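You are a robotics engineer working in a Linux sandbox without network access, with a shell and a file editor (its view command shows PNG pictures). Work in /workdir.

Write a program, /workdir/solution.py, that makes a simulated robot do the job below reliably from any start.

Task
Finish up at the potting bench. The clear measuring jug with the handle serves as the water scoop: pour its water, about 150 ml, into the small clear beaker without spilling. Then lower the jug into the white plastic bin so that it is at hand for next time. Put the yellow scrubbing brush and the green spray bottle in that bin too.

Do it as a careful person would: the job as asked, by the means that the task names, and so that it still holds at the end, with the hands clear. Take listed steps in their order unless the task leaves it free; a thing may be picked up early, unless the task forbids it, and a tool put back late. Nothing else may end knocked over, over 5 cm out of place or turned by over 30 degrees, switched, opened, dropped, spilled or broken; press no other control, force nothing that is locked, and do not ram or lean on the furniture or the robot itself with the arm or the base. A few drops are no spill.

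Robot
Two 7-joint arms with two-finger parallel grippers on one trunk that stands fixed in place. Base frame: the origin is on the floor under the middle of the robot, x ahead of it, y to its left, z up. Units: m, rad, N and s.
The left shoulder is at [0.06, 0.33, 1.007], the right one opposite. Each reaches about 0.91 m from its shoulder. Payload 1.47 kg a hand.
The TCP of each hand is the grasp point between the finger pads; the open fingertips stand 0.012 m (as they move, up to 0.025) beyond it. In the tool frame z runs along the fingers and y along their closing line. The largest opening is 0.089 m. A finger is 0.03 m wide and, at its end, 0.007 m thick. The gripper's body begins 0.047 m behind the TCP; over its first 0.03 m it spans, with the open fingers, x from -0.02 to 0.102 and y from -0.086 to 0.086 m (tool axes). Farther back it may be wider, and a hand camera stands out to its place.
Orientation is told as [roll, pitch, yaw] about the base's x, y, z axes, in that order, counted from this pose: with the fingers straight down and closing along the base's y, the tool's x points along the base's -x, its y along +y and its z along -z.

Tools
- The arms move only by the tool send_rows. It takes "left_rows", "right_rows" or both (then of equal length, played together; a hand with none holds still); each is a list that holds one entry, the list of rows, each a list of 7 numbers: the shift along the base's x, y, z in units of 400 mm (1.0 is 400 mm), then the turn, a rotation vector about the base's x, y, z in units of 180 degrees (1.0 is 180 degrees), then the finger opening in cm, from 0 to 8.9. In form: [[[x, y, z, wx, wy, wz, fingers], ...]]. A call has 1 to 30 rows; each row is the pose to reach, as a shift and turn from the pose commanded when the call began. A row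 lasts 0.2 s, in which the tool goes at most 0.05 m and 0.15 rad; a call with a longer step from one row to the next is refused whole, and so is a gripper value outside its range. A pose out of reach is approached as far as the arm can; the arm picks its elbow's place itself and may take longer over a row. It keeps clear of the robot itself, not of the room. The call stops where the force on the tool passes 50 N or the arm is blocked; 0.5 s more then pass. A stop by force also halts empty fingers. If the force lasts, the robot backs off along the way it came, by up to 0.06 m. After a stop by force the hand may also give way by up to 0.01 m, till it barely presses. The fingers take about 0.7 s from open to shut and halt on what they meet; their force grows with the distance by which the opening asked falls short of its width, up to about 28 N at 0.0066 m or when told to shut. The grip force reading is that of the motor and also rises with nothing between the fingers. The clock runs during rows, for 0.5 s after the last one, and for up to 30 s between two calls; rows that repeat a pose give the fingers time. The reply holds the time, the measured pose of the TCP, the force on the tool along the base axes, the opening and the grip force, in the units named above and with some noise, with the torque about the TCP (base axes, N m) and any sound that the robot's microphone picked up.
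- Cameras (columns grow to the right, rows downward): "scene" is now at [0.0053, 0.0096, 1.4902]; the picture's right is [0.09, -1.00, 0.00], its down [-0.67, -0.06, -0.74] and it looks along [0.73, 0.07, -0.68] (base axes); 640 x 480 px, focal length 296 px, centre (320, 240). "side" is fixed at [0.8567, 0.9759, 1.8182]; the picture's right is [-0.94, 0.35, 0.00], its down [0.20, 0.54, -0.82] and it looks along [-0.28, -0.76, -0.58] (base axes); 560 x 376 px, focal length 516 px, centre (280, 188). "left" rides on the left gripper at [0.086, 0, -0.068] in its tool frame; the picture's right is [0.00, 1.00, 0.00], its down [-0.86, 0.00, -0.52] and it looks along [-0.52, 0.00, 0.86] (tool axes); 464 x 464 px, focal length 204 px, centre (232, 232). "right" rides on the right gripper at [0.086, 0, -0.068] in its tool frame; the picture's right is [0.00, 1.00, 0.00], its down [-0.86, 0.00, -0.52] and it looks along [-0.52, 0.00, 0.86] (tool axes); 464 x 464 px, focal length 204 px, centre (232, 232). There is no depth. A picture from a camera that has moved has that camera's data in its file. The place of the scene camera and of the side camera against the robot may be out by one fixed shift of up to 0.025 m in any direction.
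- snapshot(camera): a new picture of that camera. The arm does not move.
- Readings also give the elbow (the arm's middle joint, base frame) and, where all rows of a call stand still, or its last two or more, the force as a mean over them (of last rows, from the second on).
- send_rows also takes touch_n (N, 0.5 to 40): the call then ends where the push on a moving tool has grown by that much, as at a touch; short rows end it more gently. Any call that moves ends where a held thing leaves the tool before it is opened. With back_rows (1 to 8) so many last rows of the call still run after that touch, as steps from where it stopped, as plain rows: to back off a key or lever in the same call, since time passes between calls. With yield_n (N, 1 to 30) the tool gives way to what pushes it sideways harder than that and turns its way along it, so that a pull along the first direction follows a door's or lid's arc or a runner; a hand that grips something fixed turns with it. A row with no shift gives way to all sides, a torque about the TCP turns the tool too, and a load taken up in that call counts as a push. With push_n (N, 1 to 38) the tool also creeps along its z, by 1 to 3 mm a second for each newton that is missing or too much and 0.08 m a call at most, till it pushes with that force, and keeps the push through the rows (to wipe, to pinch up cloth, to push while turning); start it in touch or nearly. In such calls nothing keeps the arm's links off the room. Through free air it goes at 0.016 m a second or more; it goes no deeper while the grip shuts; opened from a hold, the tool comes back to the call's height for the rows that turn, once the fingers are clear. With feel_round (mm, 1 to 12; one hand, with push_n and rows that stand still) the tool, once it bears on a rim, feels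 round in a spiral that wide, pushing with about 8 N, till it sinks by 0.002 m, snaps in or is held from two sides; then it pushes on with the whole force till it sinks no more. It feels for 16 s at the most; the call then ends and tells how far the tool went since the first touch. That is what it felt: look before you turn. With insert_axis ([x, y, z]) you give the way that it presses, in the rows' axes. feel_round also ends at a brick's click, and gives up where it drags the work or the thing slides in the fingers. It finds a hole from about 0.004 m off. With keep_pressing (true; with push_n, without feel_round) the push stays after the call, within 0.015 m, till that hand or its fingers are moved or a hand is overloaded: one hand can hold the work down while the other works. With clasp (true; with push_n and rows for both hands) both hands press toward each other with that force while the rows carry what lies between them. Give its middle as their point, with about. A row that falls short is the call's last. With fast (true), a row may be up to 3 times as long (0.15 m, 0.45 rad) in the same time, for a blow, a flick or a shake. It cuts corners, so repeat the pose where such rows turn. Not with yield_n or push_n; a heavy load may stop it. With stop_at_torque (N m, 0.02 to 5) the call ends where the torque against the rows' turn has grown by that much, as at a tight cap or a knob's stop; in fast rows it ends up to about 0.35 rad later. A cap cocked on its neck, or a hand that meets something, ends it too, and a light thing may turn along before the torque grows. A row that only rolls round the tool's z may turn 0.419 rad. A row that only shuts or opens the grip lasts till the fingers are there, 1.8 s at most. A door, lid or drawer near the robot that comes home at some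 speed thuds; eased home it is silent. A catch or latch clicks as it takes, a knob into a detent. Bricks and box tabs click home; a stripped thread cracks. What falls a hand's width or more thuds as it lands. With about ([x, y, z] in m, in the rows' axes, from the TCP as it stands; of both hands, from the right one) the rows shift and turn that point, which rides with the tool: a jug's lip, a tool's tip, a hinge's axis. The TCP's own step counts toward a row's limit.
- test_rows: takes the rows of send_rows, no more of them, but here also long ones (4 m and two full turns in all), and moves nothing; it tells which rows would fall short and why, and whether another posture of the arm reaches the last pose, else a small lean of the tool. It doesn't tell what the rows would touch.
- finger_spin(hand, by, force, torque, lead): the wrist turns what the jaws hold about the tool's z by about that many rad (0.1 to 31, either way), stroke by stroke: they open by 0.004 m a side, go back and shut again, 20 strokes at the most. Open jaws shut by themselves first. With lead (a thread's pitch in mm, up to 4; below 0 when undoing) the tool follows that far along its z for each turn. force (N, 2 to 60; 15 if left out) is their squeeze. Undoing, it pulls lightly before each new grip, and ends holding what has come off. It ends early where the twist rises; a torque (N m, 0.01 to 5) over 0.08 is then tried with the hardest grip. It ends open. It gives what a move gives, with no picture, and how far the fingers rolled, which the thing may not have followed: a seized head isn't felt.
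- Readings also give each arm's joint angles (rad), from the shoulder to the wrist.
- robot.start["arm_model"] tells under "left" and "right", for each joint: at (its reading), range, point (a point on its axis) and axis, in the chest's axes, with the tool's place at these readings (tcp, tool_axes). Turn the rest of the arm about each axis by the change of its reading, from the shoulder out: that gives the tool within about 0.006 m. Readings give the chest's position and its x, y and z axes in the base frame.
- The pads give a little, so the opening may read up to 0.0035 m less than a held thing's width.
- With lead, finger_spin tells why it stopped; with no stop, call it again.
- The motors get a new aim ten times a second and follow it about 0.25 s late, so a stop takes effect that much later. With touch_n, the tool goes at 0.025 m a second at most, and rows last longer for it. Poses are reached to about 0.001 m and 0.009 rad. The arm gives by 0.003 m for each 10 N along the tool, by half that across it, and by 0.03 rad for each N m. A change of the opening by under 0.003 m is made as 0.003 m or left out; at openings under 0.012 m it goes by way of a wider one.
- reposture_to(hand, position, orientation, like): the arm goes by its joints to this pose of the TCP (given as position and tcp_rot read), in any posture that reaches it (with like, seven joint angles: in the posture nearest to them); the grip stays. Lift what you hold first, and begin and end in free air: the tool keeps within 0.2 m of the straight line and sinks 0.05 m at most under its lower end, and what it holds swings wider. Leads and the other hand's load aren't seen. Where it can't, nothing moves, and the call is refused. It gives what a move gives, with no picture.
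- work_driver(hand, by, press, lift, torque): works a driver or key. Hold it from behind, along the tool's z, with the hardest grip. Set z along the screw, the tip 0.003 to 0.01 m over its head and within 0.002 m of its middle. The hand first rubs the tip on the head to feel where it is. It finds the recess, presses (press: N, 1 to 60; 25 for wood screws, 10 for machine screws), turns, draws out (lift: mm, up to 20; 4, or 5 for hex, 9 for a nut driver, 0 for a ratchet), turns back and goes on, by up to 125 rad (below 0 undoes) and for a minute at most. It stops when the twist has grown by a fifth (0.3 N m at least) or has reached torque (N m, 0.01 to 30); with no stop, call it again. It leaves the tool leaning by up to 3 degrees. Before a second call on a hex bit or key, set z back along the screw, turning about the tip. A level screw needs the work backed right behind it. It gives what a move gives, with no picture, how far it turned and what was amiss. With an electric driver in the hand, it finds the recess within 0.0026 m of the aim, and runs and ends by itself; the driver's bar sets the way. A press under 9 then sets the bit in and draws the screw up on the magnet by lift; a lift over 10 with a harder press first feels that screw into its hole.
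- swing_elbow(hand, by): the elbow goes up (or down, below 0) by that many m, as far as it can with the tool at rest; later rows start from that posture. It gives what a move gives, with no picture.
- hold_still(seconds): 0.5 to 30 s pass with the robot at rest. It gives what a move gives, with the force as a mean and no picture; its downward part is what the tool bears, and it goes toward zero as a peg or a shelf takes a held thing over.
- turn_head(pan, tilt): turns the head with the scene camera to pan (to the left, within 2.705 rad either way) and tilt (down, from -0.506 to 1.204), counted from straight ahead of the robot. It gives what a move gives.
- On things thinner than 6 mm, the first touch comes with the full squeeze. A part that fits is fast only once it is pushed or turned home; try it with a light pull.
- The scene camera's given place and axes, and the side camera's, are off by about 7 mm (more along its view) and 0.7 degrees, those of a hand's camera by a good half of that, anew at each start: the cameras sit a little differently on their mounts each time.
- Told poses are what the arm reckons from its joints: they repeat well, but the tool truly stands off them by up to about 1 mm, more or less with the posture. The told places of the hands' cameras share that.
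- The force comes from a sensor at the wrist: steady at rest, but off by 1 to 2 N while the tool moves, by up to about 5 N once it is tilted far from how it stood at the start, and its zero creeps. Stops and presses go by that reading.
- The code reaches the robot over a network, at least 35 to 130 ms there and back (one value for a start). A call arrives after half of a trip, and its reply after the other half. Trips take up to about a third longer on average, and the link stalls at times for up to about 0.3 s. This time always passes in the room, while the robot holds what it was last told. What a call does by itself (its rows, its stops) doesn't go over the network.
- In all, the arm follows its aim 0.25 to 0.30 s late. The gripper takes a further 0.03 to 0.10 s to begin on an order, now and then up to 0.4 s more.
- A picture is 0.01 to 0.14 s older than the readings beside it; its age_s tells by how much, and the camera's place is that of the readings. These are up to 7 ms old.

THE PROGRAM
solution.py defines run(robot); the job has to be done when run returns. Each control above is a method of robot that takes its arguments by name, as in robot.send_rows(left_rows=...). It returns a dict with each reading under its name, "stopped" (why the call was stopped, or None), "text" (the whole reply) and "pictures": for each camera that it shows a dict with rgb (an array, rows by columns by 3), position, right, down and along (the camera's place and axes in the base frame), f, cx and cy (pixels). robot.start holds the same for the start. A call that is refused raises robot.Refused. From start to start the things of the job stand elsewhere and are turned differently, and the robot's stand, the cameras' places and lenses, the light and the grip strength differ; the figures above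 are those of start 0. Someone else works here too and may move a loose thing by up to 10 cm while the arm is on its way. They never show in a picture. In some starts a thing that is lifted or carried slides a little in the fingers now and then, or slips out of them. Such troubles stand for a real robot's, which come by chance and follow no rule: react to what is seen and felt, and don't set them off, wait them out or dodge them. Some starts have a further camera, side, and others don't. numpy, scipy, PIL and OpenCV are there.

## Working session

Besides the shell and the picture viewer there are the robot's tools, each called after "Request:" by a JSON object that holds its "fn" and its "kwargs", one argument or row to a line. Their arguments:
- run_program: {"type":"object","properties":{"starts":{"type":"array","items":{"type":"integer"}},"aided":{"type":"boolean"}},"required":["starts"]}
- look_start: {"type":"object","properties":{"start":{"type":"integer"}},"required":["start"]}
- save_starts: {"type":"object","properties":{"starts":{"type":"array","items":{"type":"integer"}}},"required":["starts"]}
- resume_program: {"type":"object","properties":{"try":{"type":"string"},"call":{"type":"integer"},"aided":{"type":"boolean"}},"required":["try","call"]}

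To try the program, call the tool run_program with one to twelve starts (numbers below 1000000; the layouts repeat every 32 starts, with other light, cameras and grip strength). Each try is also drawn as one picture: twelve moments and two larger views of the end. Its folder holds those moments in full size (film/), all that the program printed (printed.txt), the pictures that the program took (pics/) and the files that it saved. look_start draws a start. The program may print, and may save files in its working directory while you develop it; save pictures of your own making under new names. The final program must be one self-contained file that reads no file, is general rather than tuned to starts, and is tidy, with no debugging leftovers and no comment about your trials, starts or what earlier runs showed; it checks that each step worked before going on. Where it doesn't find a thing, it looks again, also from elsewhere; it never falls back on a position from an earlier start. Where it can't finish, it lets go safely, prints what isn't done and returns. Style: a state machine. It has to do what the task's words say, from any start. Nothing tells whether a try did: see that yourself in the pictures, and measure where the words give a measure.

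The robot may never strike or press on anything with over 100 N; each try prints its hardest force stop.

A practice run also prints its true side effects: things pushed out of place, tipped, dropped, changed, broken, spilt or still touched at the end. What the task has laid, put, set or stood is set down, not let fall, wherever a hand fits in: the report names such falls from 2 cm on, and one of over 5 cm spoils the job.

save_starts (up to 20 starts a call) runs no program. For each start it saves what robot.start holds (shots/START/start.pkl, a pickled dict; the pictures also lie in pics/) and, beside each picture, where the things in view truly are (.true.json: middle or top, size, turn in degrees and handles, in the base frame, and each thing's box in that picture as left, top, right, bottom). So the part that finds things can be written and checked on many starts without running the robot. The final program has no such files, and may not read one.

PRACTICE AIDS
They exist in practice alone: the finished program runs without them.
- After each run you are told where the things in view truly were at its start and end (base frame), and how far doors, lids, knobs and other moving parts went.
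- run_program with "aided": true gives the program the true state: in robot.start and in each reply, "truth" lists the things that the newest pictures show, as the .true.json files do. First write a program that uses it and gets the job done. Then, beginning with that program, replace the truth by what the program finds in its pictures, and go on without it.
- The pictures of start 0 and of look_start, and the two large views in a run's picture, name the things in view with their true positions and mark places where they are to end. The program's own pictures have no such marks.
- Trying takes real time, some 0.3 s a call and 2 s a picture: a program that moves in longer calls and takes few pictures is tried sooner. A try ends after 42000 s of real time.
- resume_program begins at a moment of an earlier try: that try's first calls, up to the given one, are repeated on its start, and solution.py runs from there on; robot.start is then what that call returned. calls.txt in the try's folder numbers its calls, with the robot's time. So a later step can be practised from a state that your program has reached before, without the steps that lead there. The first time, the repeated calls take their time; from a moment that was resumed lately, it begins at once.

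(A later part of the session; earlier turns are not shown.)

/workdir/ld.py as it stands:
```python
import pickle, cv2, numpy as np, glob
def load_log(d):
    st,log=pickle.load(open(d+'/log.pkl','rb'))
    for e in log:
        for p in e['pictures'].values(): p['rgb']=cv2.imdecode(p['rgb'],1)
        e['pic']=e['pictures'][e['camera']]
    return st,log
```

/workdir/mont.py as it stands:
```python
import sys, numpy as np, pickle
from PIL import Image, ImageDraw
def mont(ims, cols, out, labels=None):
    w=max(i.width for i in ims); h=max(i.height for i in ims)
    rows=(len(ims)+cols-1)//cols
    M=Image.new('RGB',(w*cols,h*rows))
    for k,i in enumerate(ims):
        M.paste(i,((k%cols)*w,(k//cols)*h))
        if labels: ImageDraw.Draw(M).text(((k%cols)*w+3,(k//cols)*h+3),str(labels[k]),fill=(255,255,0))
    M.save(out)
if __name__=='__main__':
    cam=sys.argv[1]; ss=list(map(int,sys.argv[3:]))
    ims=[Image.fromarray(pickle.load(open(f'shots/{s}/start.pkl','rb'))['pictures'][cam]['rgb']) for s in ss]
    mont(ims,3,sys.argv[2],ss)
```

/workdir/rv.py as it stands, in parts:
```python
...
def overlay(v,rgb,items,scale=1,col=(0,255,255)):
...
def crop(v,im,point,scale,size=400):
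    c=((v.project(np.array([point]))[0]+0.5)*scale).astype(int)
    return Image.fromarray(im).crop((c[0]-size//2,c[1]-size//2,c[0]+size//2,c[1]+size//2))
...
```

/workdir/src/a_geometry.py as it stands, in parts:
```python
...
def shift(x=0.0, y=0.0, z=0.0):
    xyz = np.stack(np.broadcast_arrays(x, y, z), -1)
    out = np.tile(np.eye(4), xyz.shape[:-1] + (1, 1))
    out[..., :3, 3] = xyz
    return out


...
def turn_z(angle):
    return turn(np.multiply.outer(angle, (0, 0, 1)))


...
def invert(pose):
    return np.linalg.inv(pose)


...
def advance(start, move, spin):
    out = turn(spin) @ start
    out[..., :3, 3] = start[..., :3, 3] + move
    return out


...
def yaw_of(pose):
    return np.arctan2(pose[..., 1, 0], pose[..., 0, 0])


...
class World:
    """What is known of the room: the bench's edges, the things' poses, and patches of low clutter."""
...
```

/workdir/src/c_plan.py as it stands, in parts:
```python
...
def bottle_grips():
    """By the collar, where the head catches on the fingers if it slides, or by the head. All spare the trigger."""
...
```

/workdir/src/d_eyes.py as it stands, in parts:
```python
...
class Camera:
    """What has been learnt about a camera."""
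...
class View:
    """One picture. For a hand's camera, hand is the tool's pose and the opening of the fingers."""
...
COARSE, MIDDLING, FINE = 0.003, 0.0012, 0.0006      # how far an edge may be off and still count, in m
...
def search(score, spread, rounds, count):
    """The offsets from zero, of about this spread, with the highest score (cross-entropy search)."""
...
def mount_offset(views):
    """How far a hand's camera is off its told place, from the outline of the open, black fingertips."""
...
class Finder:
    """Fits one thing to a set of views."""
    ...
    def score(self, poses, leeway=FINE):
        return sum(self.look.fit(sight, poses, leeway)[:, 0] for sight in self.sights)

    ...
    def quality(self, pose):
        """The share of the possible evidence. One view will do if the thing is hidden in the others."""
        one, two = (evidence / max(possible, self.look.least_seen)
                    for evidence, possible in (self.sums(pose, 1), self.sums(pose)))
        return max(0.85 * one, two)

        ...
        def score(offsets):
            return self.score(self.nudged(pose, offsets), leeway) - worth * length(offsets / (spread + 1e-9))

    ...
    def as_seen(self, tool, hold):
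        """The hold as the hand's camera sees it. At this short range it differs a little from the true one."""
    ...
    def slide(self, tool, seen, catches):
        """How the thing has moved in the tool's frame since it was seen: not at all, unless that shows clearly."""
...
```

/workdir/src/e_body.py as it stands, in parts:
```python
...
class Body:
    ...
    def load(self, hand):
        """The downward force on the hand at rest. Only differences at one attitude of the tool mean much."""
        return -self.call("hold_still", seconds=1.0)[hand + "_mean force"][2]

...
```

View /workdir/v/a.png

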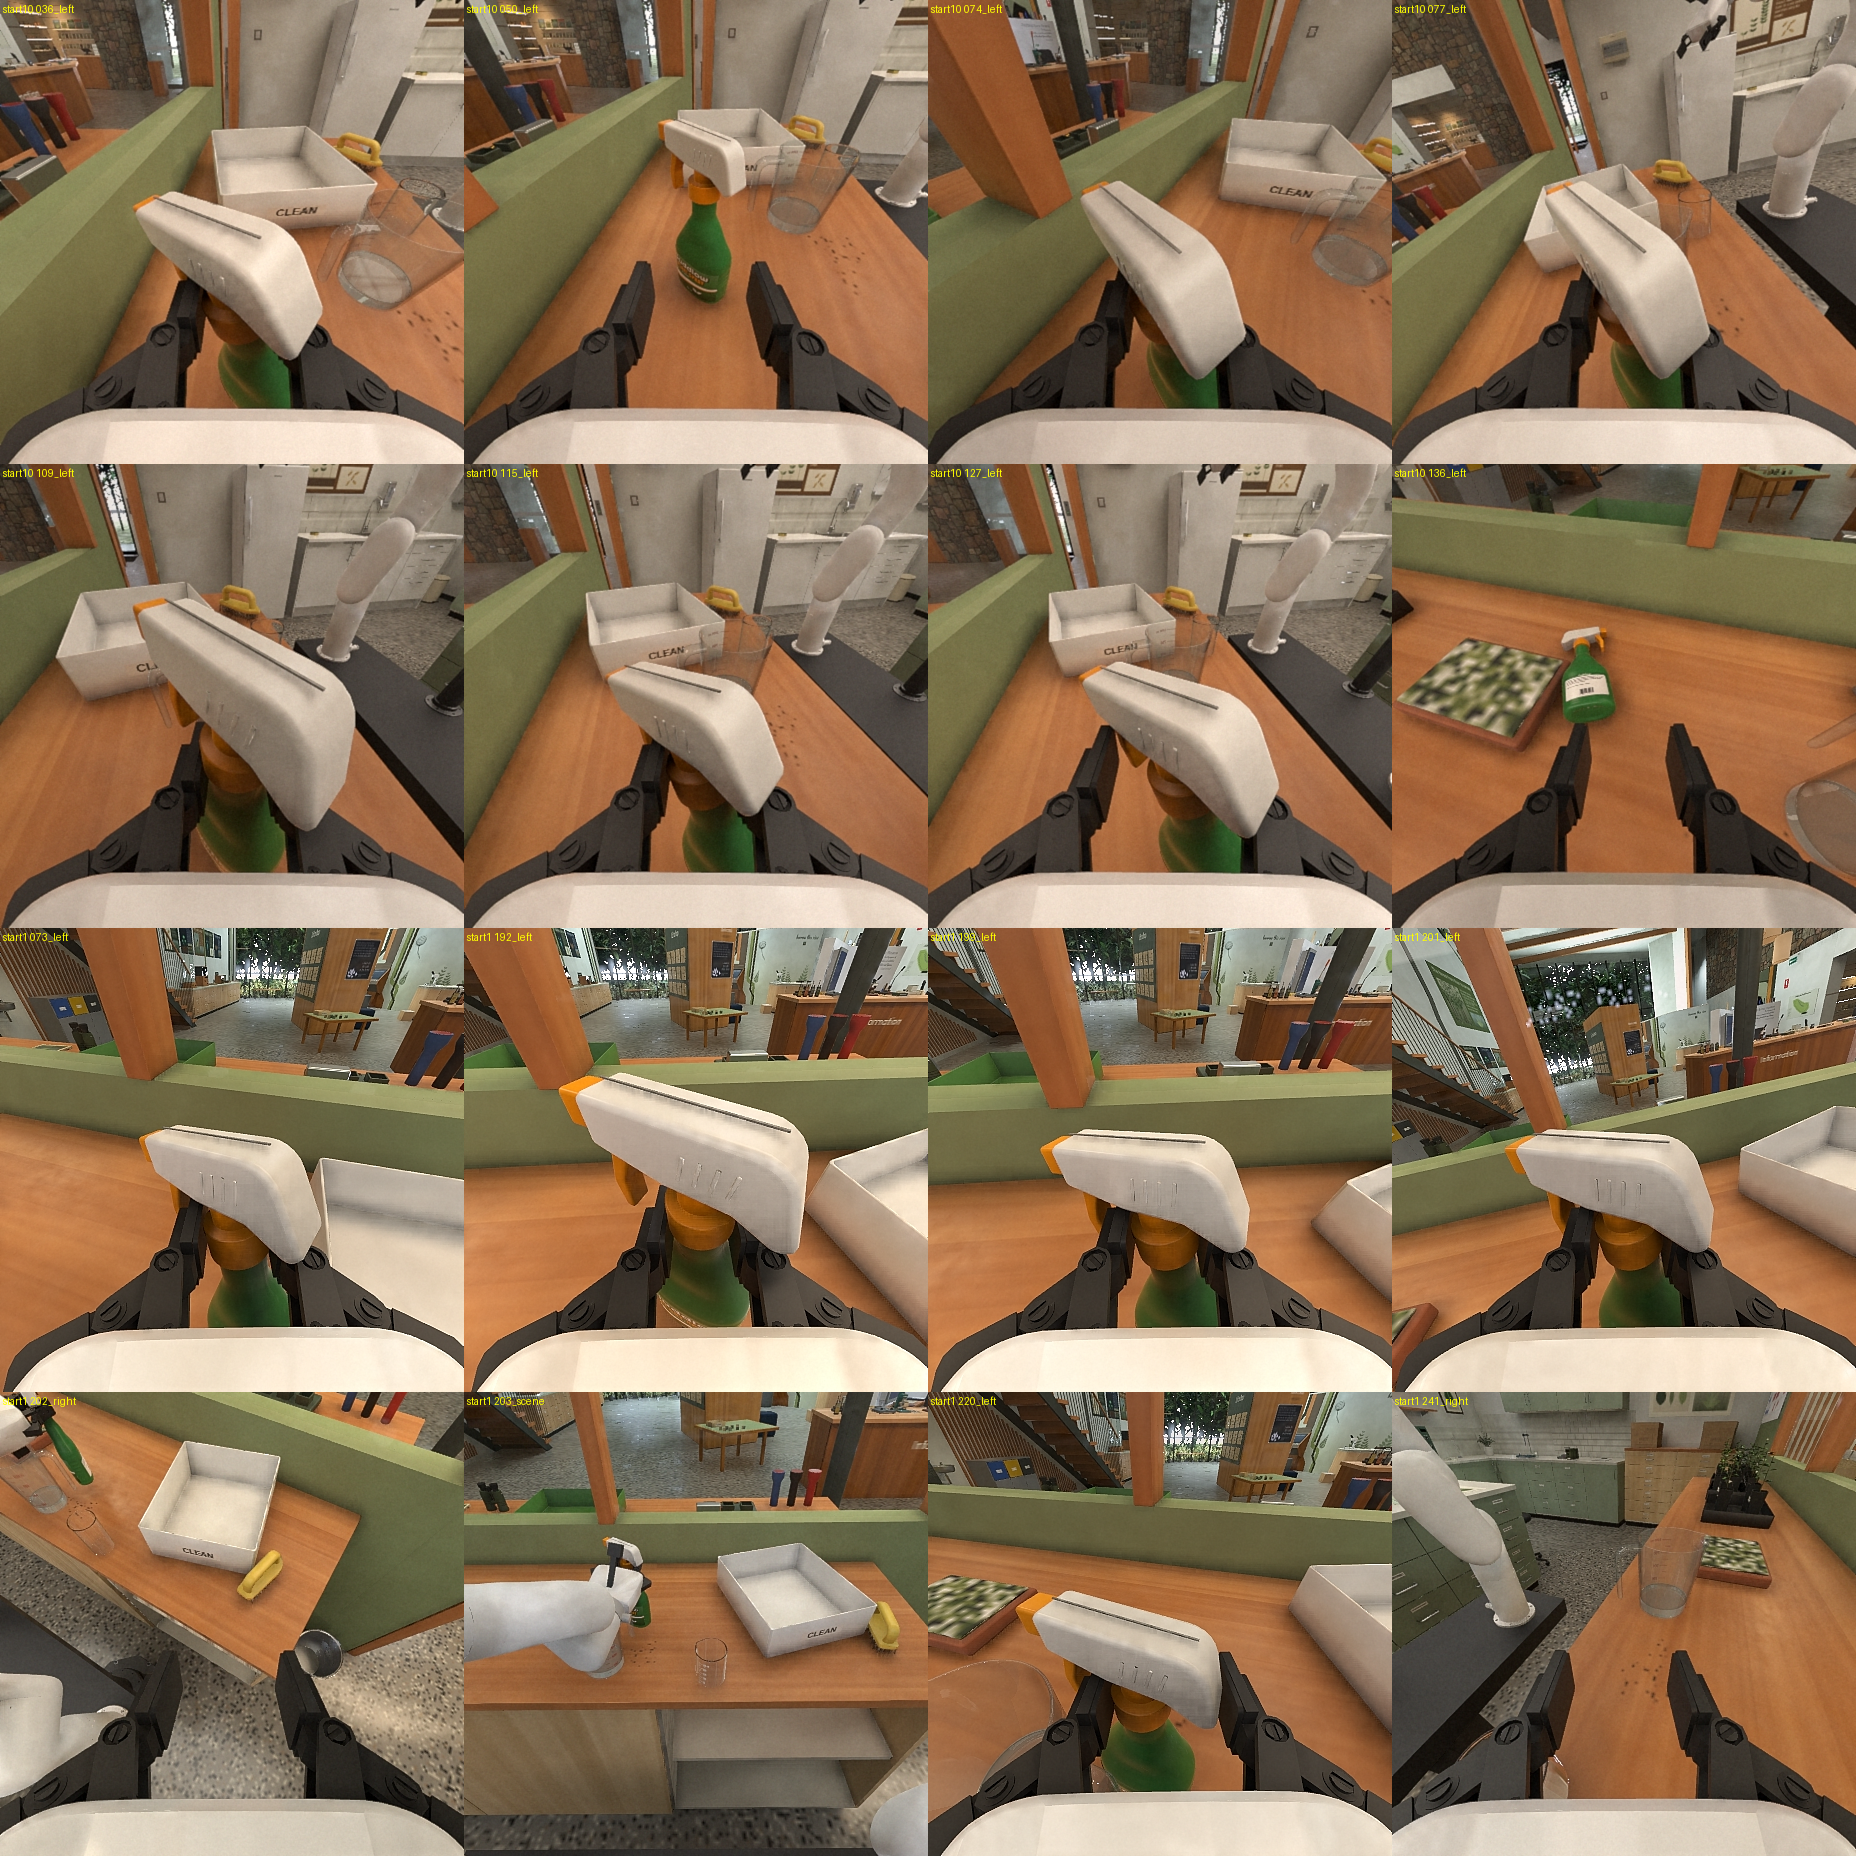

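```bash
cd /workdir && export OMP_NUM_THREADS=1 && cat > plain.py <<'EOF'
"""Views of a plain run, from its saved pictures."""
from rv import *
LOCAL=np.array([[0,1,0],[-0.857,0,-0.515],[-0.515,0,0.857]])
def pic(d,n):
    j=json.load(open(f'/workdir/runs/{d}/pics/{n}.json'))
    p={k:np.array(j[k]) for k in ('position','right','down','along')}
    p.update(f=j['f'],cx=j['cx'],cy=j['cy'],rgb=np.array(Image.open(f'/workdir/runs/{d}/pics/{n}.png').convert('RGB'))); return p
def tool_in(p):
    T=np.eye(4); T[:3,:3]=Rotation.from_matrix(np.stack([p['right'],p['down'],p['along']],1)@LOCAL).as_matrix()
    T[:3,3]=p['position']-T[:3,:3]@(0.086,0,-0.068); return T
def camera(d,hand):
    C=Camera(); names=[f.split('/')[-1][:-4] for f in sorted(glob.glob(f'/workdir/runs/{d}/pics/*_{hand}.png'))[:2]]
    vs=[View(pic(d,n),C,(tool_in(pic(d,n)),0.0888)) for n in names]; C.wood=vs[1].wood; C.offset=mount_offset(vs); return C
def view(d,n,C,w): p=pic(d,n); return View(p,C,(tool_in(p),w))
def free_fit(f,P):
    for spread,lee in ((1,COARSE),(0.5,MIDDLING),(0.2,FINE),(0.1,FINE)):
        s=spread*np.array([.012,.012,.012,.2,.2,.3]); head=shift(z=0.18)
        mk=lambda o: advance(P@head,o[:,:3],o[:,3:])@invert(head)
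        P=mk(search(lambda o:f.score(mk(o),lee),s,14,120)[None])[0]
    return P
EOF
cat > w8.py <<'EOF'
from plain import *
ims=[];labs=[]
for d,grip,L in (('033_start3297',(-1,45),(('180_left',.032),('188_left',.032),('192_left',.032),('205_left',.056))),('033_start3306',(1,25),(('190_left',.032),('193_left',.032),('195_left',.024),('217_left',.056)))):
    C=camera(d,'left'); W=World(0.3,-0.6,{},[]); hold=None
    for n,w in L:
        v=view(d,n,C,w); T=v.hand[0]; f=Finder('bottle',[v],None)
        if hold is None:
            gs=[g for g in bottle_grips() if g.catches]; g=max(gs,key=lambda g:f.score((T@invert(g.tool))[None])[0]); hold=g.tool
            seen=f.as_seen(T,hold); h2=hold
        else:
            back=invert(f.slide(T,seen,True)); h2,seen=h2@back,seen@back
        Ps=[free_fit(f,T@invert(hold)@shift(z=-dz)@turn_z(a)) for dz,a in ((0,0),(0.02,0),(0.045,0.4),(0.045,-0.4))]
        P=max(Ps,key=lambda P:f.score(P[None])[0]); hold=invert(P)@T
        E=T@invert(h2)
        print(d[-4:],n,'tcp',T[:3,3],'free: foot',P[:3,3],'axis',P[:3,2],'yaw',round(np.degrees(yaw_of(P))),'q',round(f.quality(P),2),'| tcp in bottle',hold[:3,3],'| program: foot',E[:3,3],'axis',E[:3,2],round(np.degrees(yaw_of(E))),'q',round(f.quality(T@invert(seen)),2))
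        ims.append(Image.fromarray(overlay(v,overlay(v,pic(d,n)['rgb'],[('bottle',P)]),[('bottle',T@invert(seen))],col=(255,0,255)))); labs.append(n)
mont(ims,4,'v/a.png',labs)
EOF
timeout 550 python3 w8.py; python3 -c "
from PIL import Image
a=Image.open('/workdir/runs/033_start3297/film/10_299s.png'); b=Image.open('/workdir/runs/033_start3306/film/10_340s.png'); print(a.size)
W,H=a.size
c=Image.new('RGB',(1600,800)); c.paste(a.crop((int(W*.48),int(H*.3),int(W*.48)+int(H*.33),int(H*.63))).resize((800,800),Image.LANCZOS),(0,0)); c.paste(b.crop((int(W*.17),int(H*.26),int(W*.17)+int(H*.36),int(H*.62))).resize((800,800),Image.LANCZOS),(800,0)); c.save('/workdir/v/b.png')"
```

```text
3297 180_left tcp [0.745 0.165 1.054] free: foot [0.755 0.177 0.898] axis [-0.017 -0.057  0.998] yaw -123 q 0.9 | tcp in bottle [ 0.007 -0.005  0.157] | program: foot [0.753 0.167 0.9  ] axis [0.005 0.001 1.   ] -124 q 0.87
3297 188_left tcp [ 0.611 -0.179  1.239] free: foot [ 0.599 -0.177  1.067] axis [ 0.149 -0.003  0.989] yaw -121 q 0.92 | tcp in bottle [ 0.009 -0.01   0.171] | program: foot [ 0.594 -0.18   1.07 ] axis [0.182 0.022 0.983] -123 q 0.92
3297 192_left tcp [ 0.608 -0.191  1.211] free: foot [ 0.555 -0.265  1.123] axis [0.174 0.435 0.883] yaw -149 q 0.53 | tcp in bottle [-0.043 -0.003  0.119] | program: foot [ 0.619 -0.191  1.042] axis [0.02  0.015 1.   ] -124 q 0.89
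3297 205_left tcp [ 0.487 -0.213  1.084] free: foot [ 0.392 -0.163  0.966] axis [ 0.362 -0.284  0.888] yaw 166 q 0.78 | tcp in bottle [-0.044 -0.003  0.154] | program: foot [ 0.469 -0.216  0.916] axis [0.184 0.029 0.983] -123 q 0.67
3306 190_left tcp [0.751 0.197 1.055] free: foot [0.764 0.188 0.897] axis [-0.026  0.033  0.999] yaw 139 q 0.92 | tcp in bottle [0.009 0.003 0.158] | program: foot [0.76  0.195 0.901] axis [ 0.003 -0.002  1.   ] 140 q 0.9
3306 193_left tcp [0.752 0.197 1.079] free: foot [0.764 0.188 0.921] axis [-0.025  0.033  0.999] yaw 139 q 0.92 | tcp in bottle [0.009 0.003 0.158] | program: foot [0.76  0.195 0.925] axis [ 0.005 -0.002  1.   ] 140 q 0.9
3306 195_left tcp [0.631 0.257 1.104] free: foot [0.604 0.26  0.893] axis [ 0.136 -0.023  0.99 ] yaw 167 q 0.98 | tcp in bottle [ 0.002 -0.001  0.212] | program: foot [0.732 0.209 0.949] axis [-0.609  0.302  0.734] 139 q 0.72
3306 217_left tcp [0.33  0.3   1.289] free: foot [0.234 0.219 1.213] axis [0.545 0.34  0.767] yaw -179 q 0.52 | tcp in bottle [-0.035 -0.036  0.138] | program: foot [0.167 0.374 1.304] axis [ 0.91  -0.395  0.123] 95 q 0.91
(640, 400)
```

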